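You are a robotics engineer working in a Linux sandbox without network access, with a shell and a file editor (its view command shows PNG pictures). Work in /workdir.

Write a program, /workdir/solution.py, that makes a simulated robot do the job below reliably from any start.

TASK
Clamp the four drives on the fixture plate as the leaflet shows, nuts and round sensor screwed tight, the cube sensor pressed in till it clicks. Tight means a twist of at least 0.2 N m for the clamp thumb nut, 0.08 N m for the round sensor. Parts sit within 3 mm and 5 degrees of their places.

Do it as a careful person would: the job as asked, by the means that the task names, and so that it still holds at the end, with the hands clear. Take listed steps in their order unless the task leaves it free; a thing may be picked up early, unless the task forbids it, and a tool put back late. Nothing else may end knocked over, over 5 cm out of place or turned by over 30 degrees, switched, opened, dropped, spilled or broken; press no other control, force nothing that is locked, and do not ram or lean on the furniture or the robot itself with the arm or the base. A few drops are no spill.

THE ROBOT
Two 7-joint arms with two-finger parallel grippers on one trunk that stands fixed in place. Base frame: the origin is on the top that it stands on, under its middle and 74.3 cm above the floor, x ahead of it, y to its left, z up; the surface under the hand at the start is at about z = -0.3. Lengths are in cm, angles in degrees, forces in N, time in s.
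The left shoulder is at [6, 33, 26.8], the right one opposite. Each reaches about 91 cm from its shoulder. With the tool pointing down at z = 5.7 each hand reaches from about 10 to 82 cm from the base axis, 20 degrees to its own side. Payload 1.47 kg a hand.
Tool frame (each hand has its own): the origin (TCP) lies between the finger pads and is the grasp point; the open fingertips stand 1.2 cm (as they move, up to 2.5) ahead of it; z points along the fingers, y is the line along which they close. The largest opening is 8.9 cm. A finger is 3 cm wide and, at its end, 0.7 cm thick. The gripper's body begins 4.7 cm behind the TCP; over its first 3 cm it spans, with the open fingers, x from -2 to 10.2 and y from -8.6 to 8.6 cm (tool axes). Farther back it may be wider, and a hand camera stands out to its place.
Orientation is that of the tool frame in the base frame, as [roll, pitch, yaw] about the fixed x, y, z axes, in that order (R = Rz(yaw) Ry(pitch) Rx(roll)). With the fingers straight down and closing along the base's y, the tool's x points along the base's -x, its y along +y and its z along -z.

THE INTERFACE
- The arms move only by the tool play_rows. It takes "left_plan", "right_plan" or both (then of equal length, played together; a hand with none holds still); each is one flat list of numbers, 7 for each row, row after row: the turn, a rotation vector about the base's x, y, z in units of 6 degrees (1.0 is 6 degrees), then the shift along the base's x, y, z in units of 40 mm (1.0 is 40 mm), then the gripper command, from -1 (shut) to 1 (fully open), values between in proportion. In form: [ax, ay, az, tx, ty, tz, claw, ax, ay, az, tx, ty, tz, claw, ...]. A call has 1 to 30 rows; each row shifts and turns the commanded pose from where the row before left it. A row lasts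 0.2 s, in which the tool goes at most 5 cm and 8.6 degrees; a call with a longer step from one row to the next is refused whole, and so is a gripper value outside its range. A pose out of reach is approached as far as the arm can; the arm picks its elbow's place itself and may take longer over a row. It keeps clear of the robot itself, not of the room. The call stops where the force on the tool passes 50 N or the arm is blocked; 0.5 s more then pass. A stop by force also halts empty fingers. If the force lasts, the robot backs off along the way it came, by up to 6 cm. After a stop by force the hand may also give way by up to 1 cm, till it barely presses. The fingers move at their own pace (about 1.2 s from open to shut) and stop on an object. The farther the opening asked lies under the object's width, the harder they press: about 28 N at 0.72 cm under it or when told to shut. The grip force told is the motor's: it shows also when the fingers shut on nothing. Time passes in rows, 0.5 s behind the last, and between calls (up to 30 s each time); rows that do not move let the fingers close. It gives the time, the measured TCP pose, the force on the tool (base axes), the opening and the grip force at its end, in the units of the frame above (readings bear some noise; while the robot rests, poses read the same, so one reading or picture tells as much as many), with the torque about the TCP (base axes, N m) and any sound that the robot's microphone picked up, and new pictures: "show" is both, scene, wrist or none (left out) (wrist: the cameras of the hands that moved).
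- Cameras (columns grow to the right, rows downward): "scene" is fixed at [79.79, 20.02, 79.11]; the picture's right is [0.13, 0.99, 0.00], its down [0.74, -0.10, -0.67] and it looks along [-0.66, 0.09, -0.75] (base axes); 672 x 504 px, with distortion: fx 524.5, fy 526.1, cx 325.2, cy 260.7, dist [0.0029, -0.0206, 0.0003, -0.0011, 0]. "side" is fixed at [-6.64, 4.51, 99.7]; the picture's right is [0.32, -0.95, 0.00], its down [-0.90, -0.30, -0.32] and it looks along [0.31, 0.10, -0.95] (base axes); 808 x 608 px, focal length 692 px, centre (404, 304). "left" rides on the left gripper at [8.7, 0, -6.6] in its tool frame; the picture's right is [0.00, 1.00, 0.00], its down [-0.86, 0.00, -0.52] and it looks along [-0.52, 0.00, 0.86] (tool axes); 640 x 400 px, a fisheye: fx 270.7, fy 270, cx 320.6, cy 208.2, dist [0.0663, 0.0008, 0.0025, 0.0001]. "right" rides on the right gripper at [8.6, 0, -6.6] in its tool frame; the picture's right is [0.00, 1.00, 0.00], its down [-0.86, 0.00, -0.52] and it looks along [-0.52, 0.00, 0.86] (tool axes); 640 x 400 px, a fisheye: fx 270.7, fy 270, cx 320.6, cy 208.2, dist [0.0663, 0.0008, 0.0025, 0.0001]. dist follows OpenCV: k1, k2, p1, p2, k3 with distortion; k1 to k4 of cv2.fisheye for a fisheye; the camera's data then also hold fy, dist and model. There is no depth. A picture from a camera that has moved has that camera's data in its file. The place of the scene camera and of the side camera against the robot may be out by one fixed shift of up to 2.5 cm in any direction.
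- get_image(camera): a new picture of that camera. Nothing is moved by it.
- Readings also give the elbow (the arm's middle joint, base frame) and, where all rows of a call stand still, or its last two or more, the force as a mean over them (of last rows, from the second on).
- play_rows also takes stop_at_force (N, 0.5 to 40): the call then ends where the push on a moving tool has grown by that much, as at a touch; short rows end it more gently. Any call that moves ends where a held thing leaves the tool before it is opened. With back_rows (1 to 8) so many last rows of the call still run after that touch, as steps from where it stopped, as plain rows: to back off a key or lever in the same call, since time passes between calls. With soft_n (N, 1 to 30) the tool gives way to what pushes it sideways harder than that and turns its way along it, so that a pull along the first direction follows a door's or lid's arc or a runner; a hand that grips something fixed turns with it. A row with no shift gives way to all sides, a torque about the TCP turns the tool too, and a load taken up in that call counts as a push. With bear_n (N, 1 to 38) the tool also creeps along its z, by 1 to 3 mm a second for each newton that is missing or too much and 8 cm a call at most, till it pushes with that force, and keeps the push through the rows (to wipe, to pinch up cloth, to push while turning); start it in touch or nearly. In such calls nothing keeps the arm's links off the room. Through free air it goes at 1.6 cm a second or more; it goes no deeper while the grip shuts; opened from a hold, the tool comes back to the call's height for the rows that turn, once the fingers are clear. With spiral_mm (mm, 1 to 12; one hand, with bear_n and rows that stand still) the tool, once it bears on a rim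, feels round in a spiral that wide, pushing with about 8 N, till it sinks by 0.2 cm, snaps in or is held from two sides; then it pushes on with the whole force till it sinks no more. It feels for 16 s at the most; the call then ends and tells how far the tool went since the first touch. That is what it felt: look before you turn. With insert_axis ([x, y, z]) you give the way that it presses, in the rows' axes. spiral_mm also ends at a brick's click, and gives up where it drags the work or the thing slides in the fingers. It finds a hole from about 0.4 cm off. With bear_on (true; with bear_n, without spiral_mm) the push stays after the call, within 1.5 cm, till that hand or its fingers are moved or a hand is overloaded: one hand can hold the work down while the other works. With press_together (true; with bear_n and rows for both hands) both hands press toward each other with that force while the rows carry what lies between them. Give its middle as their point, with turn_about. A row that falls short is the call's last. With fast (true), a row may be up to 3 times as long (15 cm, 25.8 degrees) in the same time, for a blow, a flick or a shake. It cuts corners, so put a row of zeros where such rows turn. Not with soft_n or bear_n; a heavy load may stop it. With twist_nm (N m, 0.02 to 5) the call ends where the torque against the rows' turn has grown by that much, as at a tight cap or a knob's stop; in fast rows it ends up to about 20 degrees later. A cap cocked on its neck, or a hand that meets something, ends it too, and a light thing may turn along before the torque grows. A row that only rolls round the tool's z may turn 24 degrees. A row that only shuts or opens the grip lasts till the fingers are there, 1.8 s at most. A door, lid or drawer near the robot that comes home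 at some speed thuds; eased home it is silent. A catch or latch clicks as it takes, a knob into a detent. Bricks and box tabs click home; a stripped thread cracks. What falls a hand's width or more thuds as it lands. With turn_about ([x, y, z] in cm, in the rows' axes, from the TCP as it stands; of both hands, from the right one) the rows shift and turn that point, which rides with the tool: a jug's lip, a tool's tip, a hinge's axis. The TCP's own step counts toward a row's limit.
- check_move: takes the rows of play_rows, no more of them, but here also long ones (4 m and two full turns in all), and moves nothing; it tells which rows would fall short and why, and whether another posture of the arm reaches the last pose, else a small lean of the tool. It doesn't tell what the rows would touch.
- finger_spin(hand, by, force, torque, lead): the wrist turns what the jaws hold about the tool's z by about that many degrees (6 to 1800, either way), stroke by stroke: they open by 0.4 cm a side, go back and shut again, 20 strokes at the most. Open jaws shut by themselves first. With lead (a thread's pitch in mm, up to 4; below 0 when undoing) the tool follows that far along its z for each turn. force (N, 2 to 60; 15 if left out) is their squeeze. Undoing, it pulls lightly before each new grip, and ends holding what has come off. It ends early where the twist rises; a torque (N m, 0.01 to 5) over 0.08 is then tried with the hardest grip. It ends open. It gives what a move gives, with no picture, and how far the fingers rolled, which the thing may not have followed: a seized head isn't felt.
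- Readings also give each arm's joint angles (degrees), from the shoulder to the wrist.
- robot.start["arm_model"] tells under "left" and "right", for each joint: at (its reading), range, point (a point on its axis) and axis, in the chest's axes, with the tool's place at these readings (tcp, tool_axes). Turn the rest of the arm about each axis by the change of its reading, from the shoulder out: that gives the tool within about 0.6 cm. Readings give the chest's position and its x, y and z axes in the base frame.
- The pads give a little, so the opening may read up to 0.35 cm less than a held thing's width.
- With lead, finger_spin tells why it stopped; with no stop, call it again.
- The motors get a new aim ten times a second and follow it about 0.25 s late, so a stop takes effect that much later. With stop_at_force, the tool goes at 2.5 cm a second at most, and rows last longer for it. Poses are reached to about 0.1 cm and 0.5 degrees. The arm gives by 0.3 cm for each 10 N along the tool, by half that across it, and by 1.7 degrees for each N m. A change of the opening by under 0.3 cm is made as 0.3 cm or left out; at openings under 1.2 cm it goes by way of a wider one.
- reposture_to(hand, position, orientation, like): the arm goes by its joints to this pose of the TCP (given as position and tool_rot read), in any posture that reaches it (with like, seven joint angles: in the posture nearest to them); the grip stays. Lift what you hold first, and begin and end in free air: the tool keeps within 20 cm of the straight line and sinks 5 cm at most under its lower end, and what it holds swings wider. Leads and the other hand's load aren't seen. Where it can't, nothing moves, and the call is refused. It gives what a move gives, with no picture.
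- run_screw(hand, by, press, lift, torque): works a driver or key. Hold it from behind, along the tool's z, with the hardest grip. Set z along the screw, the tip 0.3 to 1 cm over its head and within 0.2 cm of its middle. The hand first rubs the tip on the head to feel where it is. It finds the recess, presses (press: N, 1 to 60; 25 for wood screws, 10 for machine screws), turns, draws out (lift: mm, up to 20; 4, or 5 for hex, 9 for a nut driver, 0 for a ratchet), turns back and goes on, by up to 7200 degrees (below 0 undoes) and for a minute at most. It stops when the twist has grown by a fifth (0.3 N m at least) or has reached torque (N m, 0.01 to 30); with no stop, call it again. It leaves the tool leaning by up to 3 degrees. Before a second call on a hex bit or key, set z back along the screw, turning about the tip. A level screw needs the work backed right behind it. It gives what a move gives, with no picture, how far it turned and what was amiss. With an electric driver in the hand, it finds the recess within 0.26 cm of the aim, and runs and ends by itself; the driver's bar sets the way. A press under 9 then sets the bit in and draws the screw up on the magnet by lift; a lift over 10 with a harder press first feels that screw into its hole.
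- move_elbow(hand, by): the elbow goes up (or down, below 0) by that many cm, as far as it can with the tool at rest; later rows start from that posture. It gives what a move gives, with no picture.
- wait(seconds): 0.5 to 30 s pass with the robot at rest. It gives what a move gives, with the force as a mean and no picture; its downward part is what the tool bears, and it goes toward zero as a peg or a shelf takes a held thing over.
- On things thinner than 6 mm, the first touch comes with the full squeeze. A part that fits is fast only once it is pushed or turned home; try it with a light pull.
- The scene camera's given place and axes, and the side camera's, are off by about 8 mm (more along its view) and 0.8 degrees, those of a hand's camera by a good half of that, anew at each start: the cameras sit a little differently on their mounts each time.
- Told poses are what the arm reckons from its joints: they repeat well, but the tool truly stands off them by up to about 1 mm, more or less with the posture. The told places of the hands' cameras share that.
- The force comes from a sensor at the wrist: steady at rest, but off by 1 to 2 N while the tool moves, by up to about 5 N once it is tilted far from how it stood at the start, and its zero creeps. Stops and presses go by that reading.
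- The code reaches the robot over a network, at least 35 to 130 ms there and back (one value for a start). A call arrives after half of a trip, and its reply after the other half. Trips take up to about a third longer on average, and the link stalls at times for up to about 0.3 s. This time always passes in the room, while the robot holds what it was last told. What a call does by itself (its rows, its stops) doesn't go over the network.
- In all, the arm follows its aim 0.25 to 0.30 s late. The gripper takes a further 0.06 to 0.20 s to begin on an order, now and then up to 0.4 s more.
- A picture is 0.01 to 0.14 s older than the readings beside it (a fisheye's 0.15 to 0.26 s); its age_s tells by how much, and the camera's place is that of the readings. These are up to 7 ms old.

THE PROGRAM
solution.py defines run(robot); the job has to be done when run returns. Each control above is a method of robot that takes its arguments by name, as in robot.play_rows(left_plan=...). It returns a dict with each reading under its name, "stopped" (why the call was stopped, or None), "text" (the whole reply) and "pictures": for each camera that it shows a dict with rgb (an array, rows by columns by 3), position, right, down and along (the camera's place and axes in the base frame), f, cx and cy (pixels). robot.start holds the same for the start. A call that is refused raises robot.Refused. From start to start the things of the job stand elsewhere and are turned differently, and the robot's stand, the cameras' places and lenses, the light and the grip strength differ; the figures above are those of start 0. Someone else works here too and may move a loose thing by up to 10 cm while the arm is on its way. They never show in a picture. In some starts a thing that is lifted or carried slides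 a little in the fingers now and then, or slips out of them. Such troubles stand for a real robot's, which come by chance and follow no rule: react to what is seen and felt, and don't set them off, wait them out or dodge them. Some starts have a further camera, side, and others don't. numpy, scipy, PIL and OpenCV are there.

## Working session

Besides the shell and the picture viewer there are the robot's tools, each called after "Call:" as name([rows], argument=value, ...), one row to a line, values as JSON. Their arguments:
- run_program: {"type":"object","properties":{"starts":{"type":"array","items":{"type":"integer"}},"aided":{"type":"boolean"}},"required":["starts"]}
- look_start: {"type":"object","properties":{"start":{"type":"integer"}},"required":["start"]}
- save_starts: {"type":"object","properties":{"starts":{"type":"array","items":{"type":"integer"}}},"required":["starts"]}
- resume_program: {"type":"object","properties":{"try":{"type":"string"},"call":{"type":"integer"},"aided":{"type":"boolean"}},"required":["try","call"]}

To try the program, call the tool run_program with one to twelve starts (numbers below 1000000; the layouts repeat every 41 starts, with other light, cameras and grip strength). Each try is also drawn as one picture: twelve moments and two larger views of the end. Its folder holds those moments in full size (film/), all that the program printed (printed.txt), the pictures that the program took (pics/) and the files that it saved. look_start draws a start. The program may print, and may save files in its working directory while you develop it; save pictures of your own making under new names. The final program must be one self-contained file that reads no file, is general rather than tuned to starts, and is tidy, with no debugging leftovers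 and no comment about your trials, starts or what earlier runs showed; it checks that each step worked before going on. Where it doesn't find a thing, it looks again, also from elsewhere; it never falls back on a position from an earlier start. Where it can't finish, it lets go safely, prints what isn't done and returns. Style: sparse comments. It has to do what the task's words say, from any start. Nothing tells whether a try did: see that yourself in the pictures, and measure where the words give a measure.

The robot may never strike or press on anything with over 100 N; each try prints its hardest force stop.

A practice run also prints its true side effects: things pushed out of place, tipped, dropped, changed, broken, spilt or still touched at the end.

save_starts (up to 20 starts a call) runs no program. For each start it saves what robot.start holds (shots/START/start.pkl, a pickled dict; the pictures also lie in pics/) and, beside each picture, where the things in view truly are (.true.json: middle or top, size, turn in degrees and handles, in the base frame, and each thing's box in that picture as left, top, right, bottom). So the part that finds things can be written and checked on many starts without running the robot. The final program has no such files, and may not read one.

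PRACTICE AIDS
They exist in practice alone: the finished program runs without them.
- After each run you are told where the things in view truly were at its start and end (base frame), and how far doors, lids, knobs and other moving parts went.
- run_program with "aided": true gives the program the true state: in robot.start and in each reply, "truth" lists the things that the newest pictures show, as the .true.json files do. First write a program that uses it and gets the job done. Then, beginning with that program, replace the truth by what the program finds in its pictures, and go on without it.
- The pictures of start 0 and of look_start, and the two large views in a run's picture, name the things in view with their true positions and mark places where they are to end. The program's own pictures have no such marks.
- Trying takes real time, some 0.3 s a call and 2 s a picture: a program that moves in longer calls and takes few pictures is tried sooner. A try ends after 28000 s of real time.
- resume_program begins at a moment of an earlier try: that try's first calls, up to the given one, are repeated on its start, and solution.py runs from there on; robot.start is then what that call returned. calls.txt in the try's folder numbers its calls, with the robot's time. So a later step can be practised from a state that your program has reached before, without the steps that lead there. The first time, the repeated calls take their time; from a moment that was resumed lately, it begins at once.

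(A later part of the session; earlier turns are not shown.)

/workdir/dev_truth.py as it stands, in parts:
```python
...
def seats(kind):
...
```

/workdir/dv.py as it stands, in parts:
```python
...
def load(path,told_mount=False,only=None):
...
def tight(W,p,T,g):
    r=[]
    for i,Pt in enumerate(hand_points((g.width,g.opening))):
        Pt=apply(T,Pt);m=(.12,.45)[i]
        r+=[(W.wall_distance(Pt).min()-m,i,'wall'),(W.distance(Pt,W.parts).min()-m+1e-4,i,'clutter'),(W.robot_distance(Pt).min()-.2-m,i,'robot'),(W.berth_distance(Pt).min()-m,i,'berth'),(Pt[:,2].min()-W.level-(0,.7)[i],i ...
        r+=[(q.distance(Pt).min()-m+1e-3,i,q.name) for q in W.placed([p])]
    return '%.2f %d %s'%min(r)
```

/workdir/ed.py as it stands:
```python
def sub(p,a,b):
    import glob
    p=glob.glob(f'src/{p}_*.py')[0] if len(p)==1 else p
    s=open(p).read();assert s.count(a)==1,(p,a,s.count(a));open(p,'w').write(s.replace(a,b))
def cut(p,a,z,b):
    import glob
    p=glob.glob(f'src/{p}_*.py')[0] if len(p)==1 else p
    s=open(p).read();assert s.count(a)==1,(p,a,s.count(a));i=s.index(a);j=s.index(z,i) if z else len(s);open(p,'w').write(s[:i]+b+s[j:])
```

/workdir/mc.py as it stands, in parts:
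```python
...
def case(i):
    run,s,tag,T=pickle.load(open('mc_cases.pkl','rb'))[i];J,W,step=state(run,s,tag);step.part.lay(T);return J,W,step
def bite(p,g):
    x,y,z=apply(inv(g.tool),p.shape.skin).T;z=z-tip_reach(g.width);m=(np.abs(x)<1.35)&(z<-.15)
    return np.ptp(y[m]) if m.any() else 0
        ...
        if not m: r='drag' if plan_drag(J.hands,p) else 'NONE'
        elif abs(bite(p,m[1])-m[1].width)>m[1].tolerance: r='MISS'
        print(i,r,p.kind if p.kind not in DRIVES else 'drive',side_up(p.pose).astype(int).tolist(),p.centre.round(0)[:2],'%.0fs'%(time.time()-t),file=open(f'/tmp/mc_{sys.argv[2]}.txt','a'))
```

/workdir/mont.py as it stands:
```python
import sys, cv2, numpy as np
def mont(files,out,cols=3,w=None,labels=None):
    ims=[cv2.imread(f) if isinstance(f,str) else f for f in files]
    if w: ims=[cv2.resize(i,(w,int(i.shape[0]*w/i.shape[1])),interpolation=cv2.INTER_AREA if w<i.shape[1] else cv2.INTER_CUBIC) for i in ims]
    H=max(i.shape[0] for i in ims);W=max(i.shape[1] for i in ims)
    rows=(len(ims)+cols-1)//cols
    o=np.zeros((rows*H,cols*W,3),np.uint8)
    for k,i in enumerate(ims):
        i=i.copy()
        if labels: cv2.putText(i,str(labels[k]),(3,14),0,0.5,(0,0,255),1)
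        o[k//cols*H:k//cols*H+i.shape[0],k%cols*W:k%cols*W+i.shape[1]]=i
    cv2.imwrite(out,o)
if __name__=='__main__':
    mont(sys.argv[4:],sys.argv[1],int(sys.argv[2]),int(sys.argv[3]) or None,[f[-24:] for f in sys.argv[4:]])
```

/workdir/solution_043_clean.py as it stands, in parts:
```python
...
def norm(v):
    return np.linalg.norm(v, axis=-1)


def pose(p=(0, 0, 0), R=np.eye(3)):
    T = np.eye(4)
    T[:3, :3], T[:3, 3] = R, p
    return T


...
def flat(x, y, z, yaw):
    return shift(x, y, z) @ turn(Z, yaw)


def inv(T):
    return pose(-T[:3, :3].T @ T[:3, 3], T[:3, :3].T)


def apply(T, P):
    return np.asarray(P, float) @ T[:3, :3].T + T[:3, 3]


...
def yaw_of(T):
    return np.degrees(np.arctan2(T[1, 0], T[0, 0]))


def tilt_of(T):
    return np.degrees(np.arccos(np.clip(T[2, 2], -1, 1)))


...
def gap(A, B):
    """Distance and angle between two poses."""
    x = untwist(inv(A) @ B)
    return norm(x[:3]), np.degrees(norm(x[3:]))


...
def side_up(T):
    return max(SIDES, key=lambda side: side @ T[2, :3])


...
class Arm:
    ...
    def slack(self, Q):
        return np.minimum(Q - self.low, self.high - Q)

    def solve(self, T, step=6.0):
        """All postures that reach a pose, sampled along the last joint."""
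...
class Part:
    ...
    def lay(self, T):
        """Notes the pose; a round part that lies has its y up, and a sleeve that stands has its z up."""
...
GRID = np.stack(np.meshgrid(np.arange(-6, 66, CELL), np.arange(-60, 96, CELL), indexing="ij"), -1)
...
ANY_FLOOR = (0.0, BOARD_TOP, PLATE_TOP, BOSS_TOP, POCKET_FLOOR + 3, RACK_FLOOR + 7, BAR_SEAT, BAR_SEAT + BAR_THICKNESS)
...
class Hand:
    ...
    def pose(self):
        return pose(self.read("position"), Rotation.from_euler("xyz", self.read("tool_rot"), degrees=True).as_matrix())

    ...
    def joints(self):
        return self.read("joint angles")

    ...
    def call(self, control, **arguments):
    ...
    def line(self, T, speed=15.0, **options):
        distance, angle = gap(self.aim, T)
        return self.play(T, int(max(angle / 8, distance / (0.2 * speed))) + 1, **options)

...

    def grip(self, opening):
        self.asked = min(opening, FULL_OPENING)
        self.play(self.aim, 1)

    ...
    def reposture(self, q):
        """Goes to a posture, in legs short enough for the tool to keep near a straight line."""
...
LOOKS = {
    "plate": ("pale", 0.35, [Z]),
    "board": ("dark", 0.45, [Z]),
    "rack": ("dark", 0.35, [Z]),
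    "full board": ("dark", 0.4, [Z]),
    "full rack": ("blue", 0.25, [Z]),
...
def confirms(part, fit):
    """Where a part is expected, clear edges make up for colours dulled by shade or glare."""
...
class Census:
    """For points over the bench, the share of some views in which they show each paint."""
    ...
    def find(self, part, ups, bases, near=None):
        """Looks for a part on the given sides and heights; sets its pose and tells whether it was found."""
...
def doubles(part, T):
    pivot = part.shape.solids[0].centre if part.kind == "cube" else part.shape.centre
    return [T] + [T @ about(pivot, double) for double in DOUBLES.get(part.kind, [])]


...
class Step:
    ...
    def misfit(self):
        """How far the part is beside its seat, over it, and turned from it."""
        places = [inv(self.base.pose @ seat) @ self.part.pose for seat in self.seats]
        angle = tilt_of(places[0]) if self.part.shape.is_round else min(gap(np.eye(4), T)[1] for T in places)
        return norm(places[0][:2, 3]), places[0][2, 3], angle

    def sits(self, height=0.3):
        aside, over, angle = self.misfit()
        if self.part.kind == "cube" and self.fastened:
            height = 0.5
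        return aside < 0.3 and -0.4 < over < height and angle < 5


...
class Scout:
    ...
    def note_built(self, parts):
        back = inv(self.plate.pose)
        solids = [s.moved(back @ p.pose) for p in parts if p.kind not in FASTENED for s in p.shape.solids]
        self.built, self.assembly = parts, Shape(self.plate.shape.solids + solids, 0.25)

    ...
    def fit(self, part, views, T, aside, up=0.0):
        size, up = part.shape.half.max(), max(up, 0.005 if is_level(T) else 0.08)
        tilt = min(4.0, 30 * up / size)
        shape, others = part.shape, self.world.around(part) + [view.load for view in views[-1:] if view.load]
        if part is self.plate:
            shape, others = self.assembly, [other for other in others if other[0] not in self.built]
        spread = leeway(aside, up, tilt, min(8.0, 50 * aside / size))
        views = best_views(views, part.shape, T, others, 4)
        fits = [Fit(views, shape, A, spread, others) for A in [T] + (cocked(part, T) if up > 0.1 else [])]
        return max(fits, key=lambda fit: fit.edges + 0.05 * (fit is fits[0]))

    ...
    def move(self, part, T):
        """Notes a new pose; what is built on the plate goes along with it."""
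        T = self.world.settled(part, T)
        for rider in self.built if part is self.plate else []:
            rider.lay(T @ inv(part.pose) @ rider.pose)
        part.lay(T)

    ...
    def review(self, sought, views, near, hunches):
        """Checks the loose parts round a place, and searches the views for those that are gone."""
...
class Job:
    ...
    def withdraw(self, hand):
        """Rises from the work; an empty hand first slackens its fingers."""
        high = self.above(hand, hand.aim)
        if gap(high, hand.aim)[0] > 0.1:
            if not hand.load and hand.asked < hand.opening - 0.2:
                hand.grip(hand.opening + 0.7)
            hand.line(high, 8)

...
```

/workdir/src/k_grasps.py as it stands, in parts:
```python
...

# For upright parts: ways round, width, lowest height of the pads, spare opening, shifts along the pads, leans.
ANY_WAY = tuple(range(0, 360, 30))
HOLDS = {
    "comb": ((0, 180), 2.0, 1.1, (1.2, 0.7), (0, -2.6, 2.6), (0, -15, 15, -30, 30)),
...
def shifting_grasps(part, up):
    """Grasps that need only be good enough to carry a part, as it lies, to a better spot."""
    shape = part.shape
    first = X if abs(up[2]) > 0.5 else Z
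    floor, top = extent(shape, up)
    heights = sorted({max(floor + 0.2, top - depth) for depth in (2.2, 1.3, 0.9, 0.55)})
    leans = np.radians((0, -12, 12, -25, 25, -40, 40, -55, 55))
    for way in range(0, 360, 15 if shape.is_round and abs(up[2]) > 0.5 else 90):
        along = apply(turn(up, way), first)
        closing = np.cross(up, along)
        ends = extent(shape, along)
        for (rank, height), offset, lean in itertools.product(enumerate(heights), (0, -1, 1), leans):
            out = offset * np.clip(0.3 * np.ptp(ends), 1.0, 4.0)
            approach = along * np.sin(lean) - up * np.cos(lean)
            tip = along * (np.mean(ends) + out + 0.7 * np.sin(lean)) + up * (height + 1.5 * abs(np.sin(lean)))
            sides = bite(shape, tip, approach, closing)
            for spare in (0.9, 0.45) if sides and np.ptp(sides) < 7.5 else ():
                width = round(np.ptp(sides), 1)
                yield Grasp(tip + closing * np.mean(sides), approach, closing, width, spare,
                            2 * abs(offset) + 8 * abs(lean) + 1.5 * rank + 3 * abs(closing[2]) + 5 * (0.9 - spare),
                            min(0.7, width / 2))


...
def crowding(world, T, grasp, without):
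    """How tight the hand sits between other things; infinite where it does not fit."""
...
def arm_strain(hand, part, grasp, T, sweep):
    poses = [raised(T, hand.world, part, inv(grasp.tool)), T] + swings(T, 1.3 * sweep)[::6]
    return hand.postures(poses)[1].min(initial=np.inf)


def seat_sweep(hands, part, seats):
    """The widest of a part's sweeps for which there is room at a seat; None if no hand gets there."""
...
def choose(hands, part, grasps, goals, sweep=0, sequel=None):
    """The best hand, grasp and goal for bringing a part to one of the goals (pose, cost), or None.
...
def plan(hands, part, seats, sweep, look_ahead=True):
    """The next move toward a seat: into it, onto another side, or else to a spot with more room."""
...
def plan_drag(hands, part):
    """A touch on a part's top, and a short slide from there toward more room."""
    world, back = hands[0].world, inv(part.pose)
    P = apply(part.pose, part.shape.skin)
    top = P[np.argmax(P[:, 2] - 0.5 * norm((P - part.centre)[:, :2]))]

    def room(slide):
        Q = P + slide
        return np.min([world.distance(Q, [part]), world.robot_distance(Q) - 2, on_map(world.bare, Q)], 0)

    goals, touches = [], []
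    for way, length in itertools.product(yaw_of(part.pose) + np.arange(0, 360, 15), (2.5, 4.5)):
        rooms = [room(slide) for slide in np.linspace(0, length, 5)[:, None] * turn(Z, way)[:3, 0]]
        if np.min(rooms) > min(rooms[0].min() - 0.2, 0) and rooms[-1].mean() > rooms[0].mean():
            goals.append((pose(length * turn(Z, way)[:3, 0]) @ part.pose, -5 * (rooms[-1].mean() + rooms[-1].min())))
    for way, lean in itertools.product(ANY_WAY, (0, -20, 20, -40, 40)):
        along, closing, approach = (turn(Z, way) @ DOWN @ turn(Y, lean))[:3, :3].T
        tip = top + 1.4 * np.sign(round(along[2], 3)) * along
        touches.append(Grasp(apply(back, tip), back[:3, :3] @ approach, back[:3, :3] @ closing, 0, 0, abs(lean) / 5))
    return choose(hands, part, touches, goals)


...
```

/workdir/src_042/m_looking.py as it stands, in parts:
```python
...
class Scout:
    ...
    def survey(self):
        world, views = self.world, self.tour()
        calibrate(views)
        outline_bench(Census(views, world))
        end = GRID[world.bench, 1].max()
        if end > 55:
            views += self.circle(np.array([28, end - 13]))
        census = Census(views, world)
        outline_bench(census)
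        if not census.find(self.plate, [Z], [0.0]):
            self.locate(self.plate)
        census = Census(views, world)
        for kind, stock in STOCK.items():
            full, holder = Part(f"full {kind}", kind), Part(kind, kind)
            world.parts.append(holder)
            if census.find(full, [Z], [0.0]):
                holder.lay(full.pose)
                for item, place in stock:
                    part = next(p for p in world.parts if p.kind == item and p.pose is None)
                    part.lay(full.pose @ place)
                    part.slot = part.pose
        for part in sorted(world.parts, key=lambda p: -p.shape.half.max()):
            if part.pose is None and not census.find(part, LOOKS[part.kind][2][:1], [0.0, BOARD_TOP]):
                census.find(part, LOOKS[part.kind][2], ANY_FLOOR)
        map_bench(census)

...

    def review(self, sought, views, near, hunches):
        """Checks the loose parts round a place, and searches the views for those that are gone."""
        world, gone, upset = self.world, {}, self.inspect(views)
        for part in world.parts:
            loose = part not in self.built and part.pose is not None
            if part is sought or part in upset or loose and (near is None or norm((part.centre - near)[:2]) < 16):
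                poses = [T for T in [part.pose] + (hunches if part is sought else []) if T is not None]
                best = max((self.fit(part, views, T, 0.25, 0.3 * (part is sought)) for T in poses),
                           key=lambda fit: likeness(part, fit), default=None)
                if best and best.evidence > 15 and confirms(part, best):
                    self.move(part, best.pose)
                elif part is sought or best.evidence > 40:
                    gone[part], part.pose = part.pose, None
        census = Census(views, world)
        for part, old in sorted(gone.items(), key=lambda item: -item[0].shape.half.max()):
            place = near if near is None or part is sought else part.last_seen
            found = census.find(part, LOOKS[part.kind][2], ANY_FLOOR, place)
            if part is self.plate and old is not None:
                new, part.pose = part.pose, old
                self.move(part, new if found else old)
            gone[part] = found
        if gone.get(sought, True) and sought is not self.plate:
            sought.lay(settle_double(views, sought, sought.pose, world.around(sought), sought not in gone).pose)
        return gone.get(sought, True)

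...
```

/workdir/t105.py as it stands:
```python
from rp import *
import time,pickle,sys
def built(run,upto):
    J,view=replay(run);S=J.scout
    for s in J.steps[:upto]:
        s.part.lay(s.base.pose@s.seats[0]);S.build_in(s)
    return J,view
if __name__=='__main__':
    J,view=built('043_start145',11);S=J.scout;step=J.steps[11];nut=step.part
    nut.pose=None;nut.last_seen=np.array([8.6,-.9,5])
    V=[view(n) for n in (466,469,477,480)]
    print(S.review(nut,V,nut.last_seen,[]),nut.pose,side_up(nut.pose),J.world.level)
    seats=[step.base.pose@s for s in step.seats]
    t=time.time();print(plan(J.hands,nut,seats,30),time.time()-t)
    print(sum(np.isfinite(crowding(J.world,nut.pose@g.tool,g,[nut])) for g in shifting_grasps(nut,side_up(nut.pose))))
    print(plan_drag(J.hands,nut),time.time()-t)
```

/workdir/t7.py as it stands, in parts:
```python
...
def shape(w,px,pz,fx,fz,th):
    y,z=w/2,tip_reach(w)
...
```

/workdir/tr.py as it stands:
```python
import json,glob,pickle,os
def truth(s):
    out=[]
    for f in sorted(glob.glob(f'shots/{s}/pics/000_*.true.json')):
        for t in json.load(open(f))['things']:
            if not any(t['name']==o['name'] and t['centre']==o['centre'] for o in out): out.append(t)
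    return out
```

```bash
cd /workdir; export OMP_NUM_THREADS=1; sed -i 's/def bite(p,g)/def bitten(p,g)/; s/abs(bite(p,m\[1\])/abs(bitten(p,m[1])/' mc.py; ids=$(grep -v " ok " /tmp/mc_a.txt | cut -d' ' -f1 | tr '\n' ' '); echo $ids > /tmp/ids; rm -f /tmp/mc_b.txt; (python3 mc.py run b 0 $ids & python3 mc.py run b 1 $ids; wait); awk '{print $2}' /tmp/mc_b.txt | sort | uniq -c;  grep -v " ok " /tmp/mc_b.txt; awk '{print $NF}' /tmp/mc_b.txt | sort -n | tail -3
cat > t108.py <<'E'
from mc import *
for i in map(int,sys.argv[1:]):
    J,W,step=case(i);p=step.part;R=[]
    print(i,p.name,p.centre,'in plate',apply(inv(J.plate.pose),p.centre))
    for g in shifting_grasps(p,side_up(p.pose)):
        T=p.pose@g.tool;t=tight(W,p,T,g)
        R.append((float(t.split()[0]),t,'yaw %.0f lean %.0f open %.2f'%(yaw_of(T),180-tilt_of(T),g.opening),g))
    for r in sorted(R,key=lambda r:-r[0])[:3]: print('   ',*r[1:3],[arm_strain(h,p,r[3],p.pose@r[3].tool,0) for h in J.hands])
E
python3 t108.py $(grep NONE /tmp/mc_b.txt | cut -d' ' -f1)
```

```text
      1 MISS
      6 NONE
     10 drag
     24 ok
75 drag round [0, 1, 0] [33.  4.] 2s
9 NONE nut [0, 0, 1] [ 59. -18.] 4s
149 drag cube [1, 0, 0] [7. 7.] 3s
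246 NONE cube [1, 0, 0] [14.  7.] 2s
380 drag cube [1, 0, 0] [27. -5.] 1s
430 drag nut [0, 1, 0] [ 30. -14.] 1s
265 drag round [0, 1, 0] [29. -2.] 1s
365 drag round [0, 1, 0] [25. 21.] 2s
390 MISS drive [1, 0, 0] [40. 37.] 1s
199 NONE nut [0, 0, -1] [12. 22.] 5s
510 drag round [0, 1, 0] [30.  9.] 2s
293 NONE nut [0, 0, -1] [4. 6.] 3s
539 NONE drive [1, 0, 0] [21. 31.] 1s
493 drag nut [0, 0, -1] [9. 7.] 6s
599 NONE nut [0, 0, 1] [17. 27.] 9s
661 drag comb [0, -1, 0] [36. -7.] 2s
673 drag round [0, 1, 0] [49.  0.] 1s
29s
35s
54s
9 second thumb nut [ 58.92  -17.615   0.932] in plate [-39.381  21.86    0.955]
    -0.32 0 wall yaw -37 lean 40 open 3.60 [np.float64(18.721584785841802), np.float64(17.49436150797016)]
    -0.32 0 wall yaw -37 lean 40 open 3.15 [np.float64(18.721584785841802), np.float64(17.49436150797016)]
    -0.32 0 wall yaw -37 lean 55 open 3.15 [np.float64(18.0416323858984), np.float64(19.075389484314364)]
246 cube sensor [14.482  6.771  0.488] in plate [-1.541 -7.913  0.785]
    -0.06 0 fixture plate yaw -101 lean 12 open 2.50 [np.float64(0.5476043680301024), np.float64(3.0336888606134775)]
    -0.06 0 fixture plate yaw -101 lean 12 open 2.05 [np.float64(0.5476043680301024), np.float64(3.0336888606134775)]
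    -0.06 0 fixture plate yaw 79 lean 12 open 2.50 [np.float64(1.680966428188215), np.float64(3.0338869945481757)]
199 second thumb nut [12.156 22.372  0.746] in plate [10.354  1.232  0.955]
    -0.64 1 green drive yaw -34 lean 12 open 2.50 [np.float64(20.998841151485173), np.float64(inf)]
    -0.64 1 green drive yaw -34 lean 12 open 2.05 [np.float64(20.998841151485173), np.float64(inf)]
    -0.66 1 second sleeve yaw 161 lean 12 open 2.50 [np.float64(25.749365676357627), np.float64(inf)]
293 second thumb nut [4.08  5.631 0.004] in plate [18.412 14.68   0.955]
    -0.05 1 robot yaw 75 lean 12 open 2.50 [np.float64(31.201201995936206), np.float64(2.078481135243074)]
    -0.05 1 robot yaw 75 lean 12 open 2.05 [np.float64(31.201201995936206), np.float64(2.078481135243074)]
    -0.10 1 robot yaw 60 lean 12 open 2.50 [np.float64(9.999153767092013), np.float64(1.9248087895006192)]
539 red drive [21.324 30.677  0.199] in plate [-14.709  11.743   0.344]
    -0.84 0 rack yaw -113 lean 12 open 7.90 [np.float64(29.937172853486544), np.float64(inf)]
    -0.84 0 rack yaw 67 lean 12 open 7.90 [np.float64(29.934016325675664), np.float64(inf)]
    -0.85 0 rack yaw -113 lean 0 open 7.90 [np.float64(31.099130390546012), np.float64(inf)]
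599 second thumb nut [16.597 27.392  0.316] in plate [-5.891 -9.61   0.955]
    -0.29 1 red drive yaw -155 lean 12 open 3.05 [np.float64(19.877301322454983), np.float64(inf)]
    -0.31 1 berth yaw -65 lean 0 open 3.60 [np.float64(inf), np.float64(inf)]
    -0.31 1 berth yaw -65 lean 0 open 3.15 [np.float64(inf), np.float64(inf)]
```

```bash
cd /workdir; export OMP_NUM_THREADS=1; cat > /tmp/e.py <<'E'
from ed import *
sub('k','''    leans = np.radians((0, -12, 12, -25, 25, -40, 40, -55, 55))
''','')
sub('k','(0, -1, 1), leans):','(0, -1, 1), np.radians(ANY_LEAN)):')
sub('k','''# For upright parts: ways round, width, lowest height of the pads, spare opening, shifts along the pads, leans.
ANY_WAY = tuple(range(0, 360, 30))
''','''ANY_WAY, ANY_LEAN = tuple(range(0, 360, 30)), (0, -12, 12, -25, 25, -40, 40, -55, 55)
# For upright parts: ways round, width, lowest height of the pads, spare opening, shifts along the pads, leans.
''')
sub('k','itertools.product(ANY_WAY, (0, -20, 20, -40, 40)):','itertools.product(yaw_of(part.pose) + np.arange(0, 360, 15), ANY_LEAN):')
sub('k','''    goals, touches = [], []
    for way, length in itertools.product(yaw_of(part.pose) + np.arange(0, 360, 15), (2.5, 4.5)):''','''    goals, touches, ways = [], [], yaw_of(part.pose) + np.arange(0, 360, 15)
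    for way, length in itertools.product(ways, (2.5, 4.5)):''')
sub('k','itertools.product(yaw_of(part.pose) + np.arange(0, 360, 15), ANY_LEAN):','itertools.product(ways, ANY_LEAN):')
sub('k','''    return choose(hands, part, touches, goals)''','''    plan_drag.note = touches, goals  #dev
    return choose(hands, part, touches, goals)''')
E
PYTHONPATH=. python3 /tmp/e.py; cat > t109.py <<'E'
from mc import *
for i in map(int,sys.argv[1:]):
    J,W,step=case(i);p=step.part;m=plan_drag(J.hands,p);touches,goals=plan_drag.note
    ok=[g for g in touches if np.isfinite(crowding(W,p.pose@g.tool,g,[p]))]
    print(i,p.name,m and ((m[2]-p.pose)[:3,3],180-tilt_of(p.pose@m[1].tool)),len(ok),len(goals),max(tight(W,p,p.pose@g.tool,g) for g in touches if 1) if ok else sorted((tight(W,p,p.pose@g.tool,g) for g in touches),key=lambda t:-float(t.split()[0]))[0])
    for k in range(3):
        if not m: break
        p.lay(m[2]);seats=[step.base.pose@s for s in step.seats]
        if plan(J.hands,p,seats,seat_sweep(J.hands,p,seats)): print('    free after',k+1);break
        m=plan_drag(J.hands,p);print('    again',m and (m[2]-p.pose)[:3,3])
E
python3 t109.py $(grep "NONE\|drag" /tmp/mc_b.txt | cut -d' ' -f1)
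```

```text
75 round sensor (array([ 4.319, -1.263,  0.   ]), np.float64(12.000000000168086)) 42 6 0.71 0 first sleeve
    free after 1
9 second thumb nut None 0 24 -0.06 0 wall
149 cube sensor (array([-1.294,  4.31 ,  0.   ]), np.float64(12.000000000168)) 7 18 1.15 1 robot
    free after 1
246 cube sensor (array([-0.88 , -4.413,  0.   ]), np.float64(54.99999999976498)) 5 24 0.33 0 first comb
    free after 1
380 cube sensor (array([2.275, 1.036, 0.   ]), np.float64(11.999999999807955)) 16 13 0.54 0 clutter
    free after 1
430 first thumb nut (array([4.477, 0.454, 0.   ]), np.float64(11.99999999980784)) 50 19 0.80 0 clutter
    free after 1
265 round sensor (array([4.087, 1.883, 0.   ]), np.float64(11.999999999807955)) 8 8 0.11 0 clutter
    free after 1
365 round sensor (array([-4.116, -1.819,  0.   ]), np.float64(0.0)) 74 24 0.78 0 fixture plate
    free after 1
199 second thumb nut None 0 7 -0.11 1 berth
510 round sensor (array([ 2.345, -0.866,  0.   ]), np.float64(0.0)) 63 17 0.95 0 fixture plate
    free after 1
293 second thumb nut None 0 28 -0.36 0 robot
539 red drive None 74 0 0.72 0 table
493 second thumb nut (array([-2.925,  3.42 ,  0.   ]), np.float64(40.000000000140034)) 4 16 0.64 1 robot
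    free after 1
599 second thumb nut (array([-0.42, -4.48,  0.  ]), np.float64(54.99999999976498)) 1 10 0.78 1 berth
    free after 1
661 second comb (array([ 0.547, -2.439,  0.   ]), np.float64(1.2074182791366184e-06)) 126 6 1.51 0 second sleeve
    free after 1
673 round sensor (array([0.533, 4.468, 0.   ]), np.float64(11.999999999808068)) 50 1 0.34 0 wall
    again [-1.773  4.136  0.   ]
    free after 2
```

```bash
cd /workdir; cat > solution.py <<'E'
import numpy as np
out = open("log.txt", "w")
def show(tag, r):
    extra = [l for l in r["text"].splitlines() if not l.startswith(("left", "chest", "right_", "time"))]
    print(tag, r.get("time_s"), r.get("right_position"), r.get("right_tool_rot"), r.get("right_wrist_force"), r.get("right_gripper_width"), np.round(r.get("right_joint angles", 0)).astype(int).tolist(), r.get("right_elbow"), " | ".join(extra).replace("right joints allow a turn about the tool's z of", ""), file=out, flush=True)
    return r
def run(robot):
    def c(tag, f, **k):
        try: return show(tag, getattr(robot, f)(**k))
        except robot.Refused as e: print(tag, "REFUSED", e, file=out)
    claw = 2 * 3.86 / 8.9 - 1
    def rows(tag, n, az=0, tz=0, claw=claw): return c(tag, "play_rows", right_plan=[0, 0, az / 6 / n, 0, 0, tz / 4 / n, claw] * n)
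    c("pull", "play_rows", right_plan=[0, 0, 0, 0, 0, 0.05, -1] * 3, stop_at_force=4)
    c("spin", "finger_spin", hand="right", by=1080, torque=0.3, lead=1.1)
    for k, back in enumerate((180, 170, 190, 150, 210)):
        r = c("undo", "finger_spin", hand="right", by=-1080 if k == 0 else -720, lead=-1.1)
        d = (-26 + back - r["right_tool_rot"][2])
        if r["right_tool_rot"][2] < -130: d -= 360
        rows("roll", 30, az=d)
        rows("shut", 1, claw=-1)
        c("spin", "finger_spin", hand="right", by=720, torque=0.3, lead=1.1)
    rows("open", 1)
    for by in (-6, -6, -6):
        c("elbow", "move_elbow", hand="right", by=by)
        c("check", "check_move", right_plan=[0, 0, 0, 0, 0, 1, claw])
    c("elbow", "move_elbow", hand="right", by=30)
    rows("up", 9, tz=4)
E
```

```text
(no output)
```

Call:
resume_program(try="043_start156", call=455)

```text
start 156: the program ran to its end; ended at 1351 s after 31 calls; force stops 0; side effects: none; picture: runs/046_start156/film.png
truly, at the start (base frame, cm): fixture plate middle [21.5, 14.0, 4.9], turned 4.0 degrees; comb block middle [42.2, 32.5, 0.8], turned 146.0 degrees; comb block middle [48.7, 9.3, 0.8], turned 91.0 degrees; red test drive middle [24.9, 30.4, 3.4], turned -89.0 degrees; yellow test drive middle [24.8, 35.6, 3.4], turned -89.0 degrees; blue test drive middle [25.0, 27.8, 3.4], turned -89.0 degrees; green test drive middle [24.8, 33.0, 3.4], turned -89.0 degrees; spacer sleeve middle [36.1, -2.2, 3.5], turned -86.0 degrees; spacer sleeve middle [36.5, -7.8, 3.5], turned -86.0 degrees; clamp bar middle [43.1, 18.0, 0.1], turned 88.0 degrees; clamp thumb nut middle [43.8, -2.9, 0.2], turned 48.0 degrees; clamp thumb nut middle [35.3, 11.6, 0.2], turned 3.0 degrees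; round sensor middle [37.4, 6.0, 0.1], turned 133.0 degrees; cube sensor middle [36.2, 24.4, 0.1], turned -83.0 degrees; drive fixture leaflet middle [61.8, 10.3, 12.6], turned -91.0 degrees; peg board middle [30.1, -5.4, 0.4], turned -86.0 degrees
truly, at the end (base frame, cm): fixture plate middle [21.5, 13.9, 4.9], turned 4.0 degrees; comb block middle [21.2, 18.8, 2.1], turned -176.0 degrees; comb block middle [21.9, 9.0, 2.1], turned 4.0 degrees; red test drive middle [17.6, 13.6, 4.9], turned 4.0 degrees; yellow test drive middle [20.3, 13.8, 4.9], turned 4.0 degrees; blue test drive middle [22.9, 13.9, 4.9], turned 4.0 degrees; green test drive middle [25.4, 14.2, 4.9], turned 4.0 degrees; spacer sleeve middle [14.4, 13.3, 4.7], turned -58.0 degrees; spacer sleeve middle [28.7, 14.4, 4.7], turned -93.0 degrees; clamp bar middle [21.6, 14.0, 9.2], turned 4.0 degrees; clamp thumb nut middle [28.7, 14.4, 11.3], turned -59.0 degrees; clamp thumb nut middle [14.3, 13.4, 10.5], turned -23.0 degrees; round sensor middle [29.3, 9.3, 3.3], turned -80.0 degrees; cube sensor middle [36.2, 24.4, 0.1], turned -83.0 degrees; drive holder middle [24.9, 31.7, 0.5], turned -89.0 degrees; peg board middle [30.1, -5.4, 0.4], turned -86.0 degrees
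```

```bash
cd /workdir && cp solution_043_clean.py solution.py; cat runs/046_start156/log.txt
```

```text
pull 965.7 [28.69, 14.49, 13.81] [-179.9, -0.3, 154.1] [0.3, -0.1, -1.8] 2.53 [64, 16, 1, 112, 0, 52, -90] [11.89, -21.09, 53.4] : [300.0, -90.0]
spin 1031.5 [28.66, 14.49, 13.58] [-179.3, 0.6, -26.1] [0.0, -0.3, -0.8] 3.84 [78, 17, -15, 113, 6, 51, 86] [9.99, -20.31, 53.41] fingers rolled: 1080.0 | strokes: 7
undo 1100.2 [28.66, 14.41, 13.84] [179.8, -0.3, -136.8] [0.2, -0.1, -0.4] 3.84 [26, 22, 42, 111, -17, 54, -147] [17.39, -23.61, 52.69] fingers rolled: -970.0 | strokes: 6
roll 1106.8 [28.67, 14.41, 13.91] [179.8, -0.4, 154.2] [0.3, 0.0, -0.6] 3.84 [34, 19, 32, 112, -12, 53, -82] [15.59, -23.0, 53.09] : [270.0, -120.0]
shut 1108.3 [28.68, 14.45, 13.93] [179.7, -0.5, 154.2] [1.0, 1.4, -0.7] 2.72 [34, 19, 32, 112, -12, 53, -82] [15.59, -23.0, 53.09] : [270.0, -120.0]
spin 1151.1 [28.71, 14.46, 13.71] [-179.3, 0.2, -26.3] [0.3, -0.2, -0.8] 4.13 [51, 16, 14, 112, -5, 51, 94] [13.21, -21.9, 53.5] fingers rolled: 720.0 | strokes: 5
undo 1204.7 [28.68, 14.42, 13.91] [178.6, 0.0, 153.4] [0.2, -0.2, -0.6] 4.13 [27, 20, 41, 113, -16, 52, -78] [16.61, -23.79, 53.09] fingers rolled: -720.0 | strokes: 5
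roll 1211.3 [28.67, 14.41, 13.9] [178.6, -0.1, 144.4] [0.6, 0.0, -1.1] 3.84 [28, 19, 39, 113, -16, 52, -69] [16.29, -23.7, 53.11] : [250.0, -130.0]
shut 1212.8 [28.67, 14.41, 13.9] [178.6, -0.1, 144.4] [0.5, 0.0, -0.8] 2.69 [28, 19, 39, 113, -16, 52, -69] [16.29, -23.7, 53.11] : [250.0, -130.0]
spin 1254.9 [28.61, 14.5, 13.7] [-178.6, -0.2, -35.5] [0.4, 0.3, -0.7] 4.03 [50, 16, 15, 113, -6, 50, 104] [13.19, -22.1, 53.6] fingers rolled: 720.0 | strokes: 5
undo 1306.6 [28.68, 14.39, 14.52] [178.6, 0.2, 144.7] [0.2, 0.2, -1.1] 2.53 [27, 19, 40, 112, -16, 53, -69] [16.21, -23.9, 53.21] fingers rolled: -720.0 | strokes: 5 | stopped: it has come off its thread and is still held
roll 1313.3 [28.7, 14.35, 14.58] [178.7, 0.2, 163.8] [0.6, 0.1, -0.6] 3.84 [24, 20, 44, 112, -17, 53, -88] [16.69, -24.2, 53.11] : [270.0, -110.0]
shut 1314.7 [28.65, 14.36, 14.71] [178.7, 0.1, 163.8] [-1.0, -1.2, 2.5] 0.0 [24, 20, 44, 112, -17, 53, -88] [16.69, -24.2, 53.11] : [270.0, -110.0]
spin 1316.8 [28.65, 14.35, 14.71] [178.7, 0.2, 163.8] [0.3, 0.3, -0.4] 0.0 [24, 20, 44, 112, -17, 53, -88] [16.71, -24.21, 53.2] fingers rolled: 0.0 | strokes: 0 | stopped: the jaws are shut, and hold nothing
undo 1318.9 [28.65, 14.35, 14.71] [178.7, 0.2, 163.8] [0.1, 0.2, -0.5] 0.0 [24, 20, 44, 112, -17, 53, -88] [16.71, -24.21, 53.2] fingers rolled: 0.0 | strokes: 0 | stopped: the jaws are shut, and hold nothing
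roll 1325.6 [28.68, 14.36, 14.64] [178.7, 0.1, 124.0] [0.7, 0.0, -0.8] 3.87 [30, 18, 37, 112, -15, 53, -49] [15.71, -23.62, 53.29] : [230.0, -150.0]
shut 1327.0 [28.64, 14.33, 14.7] [178.8, 0.1, 124.0] [0.6, 0.2, -0.1] 0.0 [30, 18, 37, 112, -14, 53, -49] [15.71, -23.69, 53.39] : [230.0, -150.0]
spin 1329.1 [28.63, 14.34, 14.7] [178.8, 0.1, 124.0] [0.4, 0.3, -0.4] 0.0 [30, 18, 37, 112, -14, 53, -49] [15.71, -23.69, 53.39] fingers rolled: 0.0 | strokes: 0 | stopped: the jaws are shut, and hold nothing
undo 1331.2 [28.63, 14.34, 14.7] [178.8, 0.1, 124.0] [0.5, 0.1, -0.2] 0.0 [30, 18, 37, 112, -14, 53, -49] [15.71, -23.69, 53.39] fingers rolled: 0.0 | strokes: 0 | stopped: the jaws are shut, and hold nothing
roll 1337.9 [28.59, 14.32, 14.69] [178.7, 0.2, -176.2] [0.3, 0.2, -0.6] 3.87 [21, 20, 47, 112, -18, 53, -107] [17.3, -24.49, 52.99] : [290.0, -90.0]
shut 1339.5 [28.59, 14.32, 14.71] [178.7, 0.2, -176.2] [0.0, 0.0, -0.1] 0.0 [21, 20, 47, 112, -18, 53, -107] [17.3, -24.49, 52.99] : [290.0, -90.0]
spin 1341.6 [28.59, 14.32, 14.71] [178.7, 0.2, -176.2] [-0.3, -0.2, 0.1] 0.0 [21, 20, 47, 112, -18, 53, -107] [17.3, -24.49, 52.99] fingers rolled: 0.0 | strokes: 0 | stopped: the jaws are shut, and hold nothing
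open 1343.0 [28.59, 14.31, 14.7] [178.7, 0.2, -176.2] [0.1, -0.2, -0.8] 3.87 [21, 20, 47, 112, -18, 53, -107] [17.3, -24.49, 52.99] : [290.0, -90.0]
elbow 1344.5 [28.62, 14.39, 14.72] [178.6, 0.2, -176.2] [0.4, -0.1, -1.0] 3.87 [0, 45, 79, 110, -48, 67, -87] [27.4, -28.0, 46.88] 
check None None None None None 0 None every row is in reach
elbow 1345.6 [28.64, 14.34, 14.69] [178.6, 0.2, -176.2] [0.4, 0.2, -0.9] 3.87 [-2, 60, 89, 108, -62, 79, -80] [31.6, -28.71, 41.4] 
check None None None None None 0 None every row is in reach
elbow 1346.8 [28.65, 14.34, 14.68] [178.6, 0.2, -176.2] [0.3, 0.0, -0.5] 3.87 [-1, 75, 98, 107, -74, 92, -76] [34.19, -28.19, 35.01] 
check None None None None None 0 None every row is in reach
elbow 1348.9 [28.68, 14.3, 14.67] [178.7, 0.2, -176.2] [0.5, 0.0, -0.7] 3.87 [34, 17, 33, 113, -11, 52, -112] [15.1, -23.52, 53.5] right hand out of reach, approached as far as the arm can: row 1
up 1351.3 [28.58, 14.33, 18.67] [178.7, 0.2, -176.2] [0.0, 0.2, -0.7] 3.87 [33, 14, 34, 110, -9, 58, -113] [13.9, -24.49, 54.19] : [290.0, -90.0]
```

```bash
cd /workdir; export OMP_NUM_THREADS=1; cat > /tmp/e.py <<'E'
from ed import *
sub('g','''    def grip(self, opening):
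''','''    def rise(self, T):
        """Goes straight up; an arm that does not follow the rows lifts its elbow and goes by its joints."""
        try:
            self.line(T, 8)
        except NoWay:
            self.call("move_elbow", hand=self.name, by=5)
            Q = self.arm.solve(T, 0.5)
            change = np.abs(Q - self.joints).max(1) + 5 * np.maximum(0, 3 - self.arm.slack(Q).min(1))
            if change.min(initial=np.inf) > 40 or not self.reposture(Q[change.argmin()]):
                raise

    def grip(self, opening):
''')
sub('n','hand.line(high, 8)','hand.rise(high)')
E
PYTHONPATH=. python3 /tmp/e.py; cat > t110.py <<'E'
from t105 import *
J,view=built('043_start156',11);S=J.scout;step=J.steps[11];nut=step.part;P0=J.plate.pose
for ns in ((463,466,469,474),(498,501,504,507),(532,535,541,544)):
    S.move(J.plate,P0)
    seat=step.base.pose@step.seats[0];nut.lay(seat)
    V=[view(n) for n in ns];t=time.time()
    f=S.fit(J.plate,V,P0,.25);print('old place: e%.2f p%.2f n%.0f'%(f.edges,f.paint,f.evidence))
    print(S.review(nut,V,nut.last_seen,[seat]),nut.pose is not None and nut.centre,J.plate.centre,yaw_of(J.plate.pose),nut.pose is not None and step.misfit(),'%.0fs'%(time.time()-t))
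    f=S.fit(J.plate,V,flat(18.1,10.6,J.world.level,-8),.25);print('true place: e%.2f p%.2f n%.0f'%(f.edges,f.paint,f.evidence))
E
python3 t110.py
```

```text
old place: e0.08 p0.19 n2307
True [15.391 11.068 10.67 ] [21.521 13.957  4.931] 4.142620479318047 (np.float64(13.732976188158537), np.float64(0.11399004992446216), np.float64(0.656412403069759)) 18s
true place: e0.17 p0.19 n2205
old place: e0.10 p0.22 n2295
True [13.203 11.439 10.66 ] [21.521 13.957  4.931] 4.142620479318047 (np.float64(15.780130810067524), np.float64(0.10340649589269724), np.float64(0.9366100766805563)) 19s
true place: e0.24 p0.29 n2303
old place: e0.08 p0.17 n2230
True [17.717 11.524  1.803] [21.521 13.957  4.931] 4.142620479318047 (np.float64(12.250814057635887), np.float64(-7.600694498028994), np.float64(102.30718000460287)) 15s
true place: e0.46 p0.78 n2419
```

```bash
cd /workdir; export OMP_NUM_THREADS=1; cat > /tmp/e.py <<'E'
from ed import *
cut('m','''        census = Census(views, world)
        for part, old in sorted(gone''','''        if gone.get(sought, True) and''','''        census = Census(views, world)
        for part, old in sorted(gone.items(), key=lambda item: (item[0] is not self.plate, -item[0].shape.half.max())):
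            place = near if near is None or part is sought else part.last_seen
            if part is self.plate and old is not None:
                gone[part] = self.find_pushed_plate(census, old)
            else:
                gone[part] = census.find(part, LOOKS[part.kind][2], ANY_FLOOR, place)
''')
sub('m','''    def review(self, sought''','''    def find_pushed_plate(self, census, old):
        """Looks round its old pose for the plate together with all that is built on it."""
        plate, whole = self.plate, Part("plate", "fixture")
        plate.pose, whole.shape = old, self.assembly
        guesses = census.guesses(whole, Z, 0.0, norm(GRID - old[:2, 3]) < 14, 4)
        fits = [self.fit(plate, census.views, A, 0.4) for _, T in guesses for A in doubles(plate, T) if gap(A, old)[1] < 90]
        best = max(fits, key=lambda fit: fit.score, default=None)
        if not best or not confirms(plate, best):
            return False
        self.move(plate, best.pose)
        return True

    def review(self, sought''')
E
PYTHONPATH=. python3 /tmp/e.py; python3 t110.py; sed -n '/def review/,/def locate/p' src/m_looking.py
```

```text
old place: e0.08 p0.19 n2307
True [29.441  8.194 11.297] [22.418  9.604  4.931] -11.670336376922826 (np.float64(0.07086732348563211), np.float64(0.7413224076337723), np.float64(0.9729953886024039)) 16s
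true place: e0.17 p0.20 n2210
old place: e0.10 p0.22 n2295
True [27.385  9.01  11.307] [20.309 10.197  4.931] -9.883983148075437 (np.float64(0.05320689118483934), np.float64(0.750966414034199), np.float64(0.6156514689247713)) 13s
true place: e0.23 p0.29 n2330
old place: e0.08 p0.17 n2230
True [25.235  9.626 11.298] [18.135 10.603  4.931] -8.040564200174558 (np.float64(0.02991437763392547), np.float64(0.7419158390147285), np.float64(1.1717252183464482)) 15s
true place: e0.47 p0.79 n2357
    def review(self, sought, views, near, hunches):
        """Checks the loose parts round a place, and searches the views for those that are gone."""
        world, gone, upset = self.world, {}, self.inspect(views)
        for part in world.parts:
            loose = part not in self.built and part.pose is not None
            if part is sought or part in upset or loose and (near is None or norm((part.centre - near)[:2]) < 16):
                poses = [T for T in [part.pose] + (hunches if part is sought else []) if T is not None]
                best = max((self.fit(part, views, T, 0.25, 0.3 * (part is sought)) for T in poses),
                           key=lambda fit: likeness(part, fit), default=None)
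                if best and best.evidence > 15 and confirms(part, best):
                    self.move(part, best.pose)
                elif part is sought or best.evidence > 40:
                    gone[part], part.pose = part.pose, None
        census = Census(views, world)
        for part, old in sorted(gone.items(), key=lambda item: (item[0] is not self.plate, -item[0].shape.half.max())):
            place = near if near is None or part is sought else part.last_seen
            if part is self.plate and old is not None:
                gone[part] = self.find_pushed_plate(census, old)
            else:
                gone[part] = census.find(part, LOOKS[part.kind][2], ANY_FLOOR, place)
        if gone.get(sought, True) and sought is not self.plate:
            sought.lay(settle_double(views, sought, sought.pose, world.around(sought), sought not in gone).pose)
        return gone.get(sought, True)

    def locate(self, part, hunches=()):
```

```bash
cd /workdir; export OMP_NUM_THREADS=1; cat > /tmp/e.py <<'E'
from ed import *
cut('m','    def find_pushed_plate','    def review(','''    def find_plate(self, census, old):
        """Looks for the plate together with all that is built on it; if in vain, it keeps its old pose."""
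        plate, whole = self.plate, Part("plate", "fixture")
        plate.pose, whole.shape = old, self.assembly
        if not self.built:
            return census.find(plate, [Z], [0.0])
        guesses = census.guesses(whole, Z, 0.0, norm(GRID - old[:2, 3]) < 14, 4)
        poses = [A for _, T in guesses for A in doubles(plate, T) if gap(A, old)[1] < 90]
        best = max((self.fit(plate, census.views, T, 0.4) for T in poses), key=lambda fit: fit.score, default=None)
        if not best or not confirms(plate, best):
            return False
        self.move(plate, best.pose)
        return True

''')
sub('m','''            if part is self.plate and old is not None:
                gone[part] = self.find_pushed_plate(census, old)''','''            if part is self.plate:
                gone[part] = self.find_plate(census, old)''')
E
PYTHONPATH=. python3 /tmp/e.py; cat bench.py b.sh; ls cases | wc -l; ls cases | head -5
```

```text
from dv import *
# python3 bench.py TAG HALF PATTERN... : the finder on all kept locate circles
def getcase(f):
    W,parts,name,V,near,t=pickle.load(open(f,'rb'))
    for k,n,T in parts:
        p=Part(k,n);W.parts.append(p)
        if T is not None: p.lay(T)
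    p=next(p for p in W.parts if p.name==name);p.pose=None
    return W,p,V,near,t
if __name__=='__main__':
    out={}
    for f in sorted(f for a in sys.argv[3:] for f in glob.glob(f'cases/{a}*.pkl'))[int(sys.argv[2])::2]:
        W,p,V,near,t=getcase(f);t0=time.process_time();C=Census(V,W);r=C.find(p,LOOKS[p.kind][2],ANY_FLOOR,near);b=C.note[2]
        err=lambda g:norm(apply(g.pose,p.shape.centre)-t['centre']) if t else 99
        rival=max((likeness(p,g)*min(1,g.evidence/30/p.shape.half.max()) for g in C.fits if err(g)>2),default=0)
        out[f[6:-4]]=(r,b and err(b),b and b.edges,b and b.paint,b and b.evidence,b and likeness(p,b),b and tilt_of(b.pose),t and t['tilt'],rival,time.process_time()-t0,t and norm((t['centre']-near)[:2]))
    pickle.dump(out,open(f'/tmp/b_{sys.argv[1]}_{sys.argv[2]}.pkl','wb'))
#!/bin/bash
export OMP_NUM_THREADS=1;t=$1;shift
python3 bench.py $t 0 "$@" & python3 bench.py $t 1 "$@"; wait
266
bar_022-2-79.pkl
bar_024-20-86.pkl
bar_025-23-71.pkl
bar_025-25-80.pkl
bar_029-27-97.pkl
```

```bash
cd /workdir; export OMP_NUM_THREADS=1; cat > t111.py <<'E'
from dv import *
rng=np.random.default_rng(int(sys.argv[1]));n=bad=0
for f in sorted(glob.glob('cases/*.pkl'))[int(sys.argv[1])::2]:
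    W,parts,name,V,near,t=pickle.load(open(f,'rb'))
    J=Job(Rb);S=J.scout;W.parts=J.world.parts;J.world=S.world=W
    W.parts+=[Part(k,m) for k,m,_ in parts[len(W.parts):]]
    for p,(k,m,T) in zip(W.parts,parts):
        if T is not None and m!=name: p.lay(T)
    if J.plate.pose is None or norm((J.plate.centre-near)[:2])>16: continue
    S.note_built([s.part for s in J.steps if s.part.pose is not None and s.base.pose is not None and s.sits()])
    if not S.built: continue
    P0=J.plate.pose
    if not confirms(J.plate,S.fit(J.plate,V,P0,.25)): print(f,'not confirmed at its place');continue
    S.move(J.plate,P0@flat(*rng.normal(0,3,2),0,rng.normal(0,10)))
    r=S.find_plate(Census(V,W),J.plate.pose);d=gap(J.plate.pose,P0);n+=1
    if not r or d[0]>.3 or d[1]>1.5: bad+=1;print(f,len(S.built),r,'%.2f %.1f'%d,flush=True)
print(n,bad)
E
timeout 570 python3 t111.py 0 & timeout 570 python3 t111.py 1; wait
```

```text
cases/bar_022-2-79.pkl 9 False 0.55 6.4
cases/bar_025-25-80.pkl 9 True 0.33 0.1
cases/bar_031-39-102.pkl 9 False 4.83 7.0
cases/bar_037-80-3.pkl 9 False 2.26 4.8
cases/cube_035-84-104.pkl 12 False 4.16 9.1
cases/cube_039-99-16.pkl 12 False 3.75 3.1
cases/cube_034-78-114.pkl 12 False 6.01 1.9
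cases/nut_020-1-8.pkl 10 True 0.46 5.6
cases/cube_038-99-121.pkl not confirmed at its place
cases/nut_031-43-157.pkl 6 True 0.11 3.8
53 5
57 4
```

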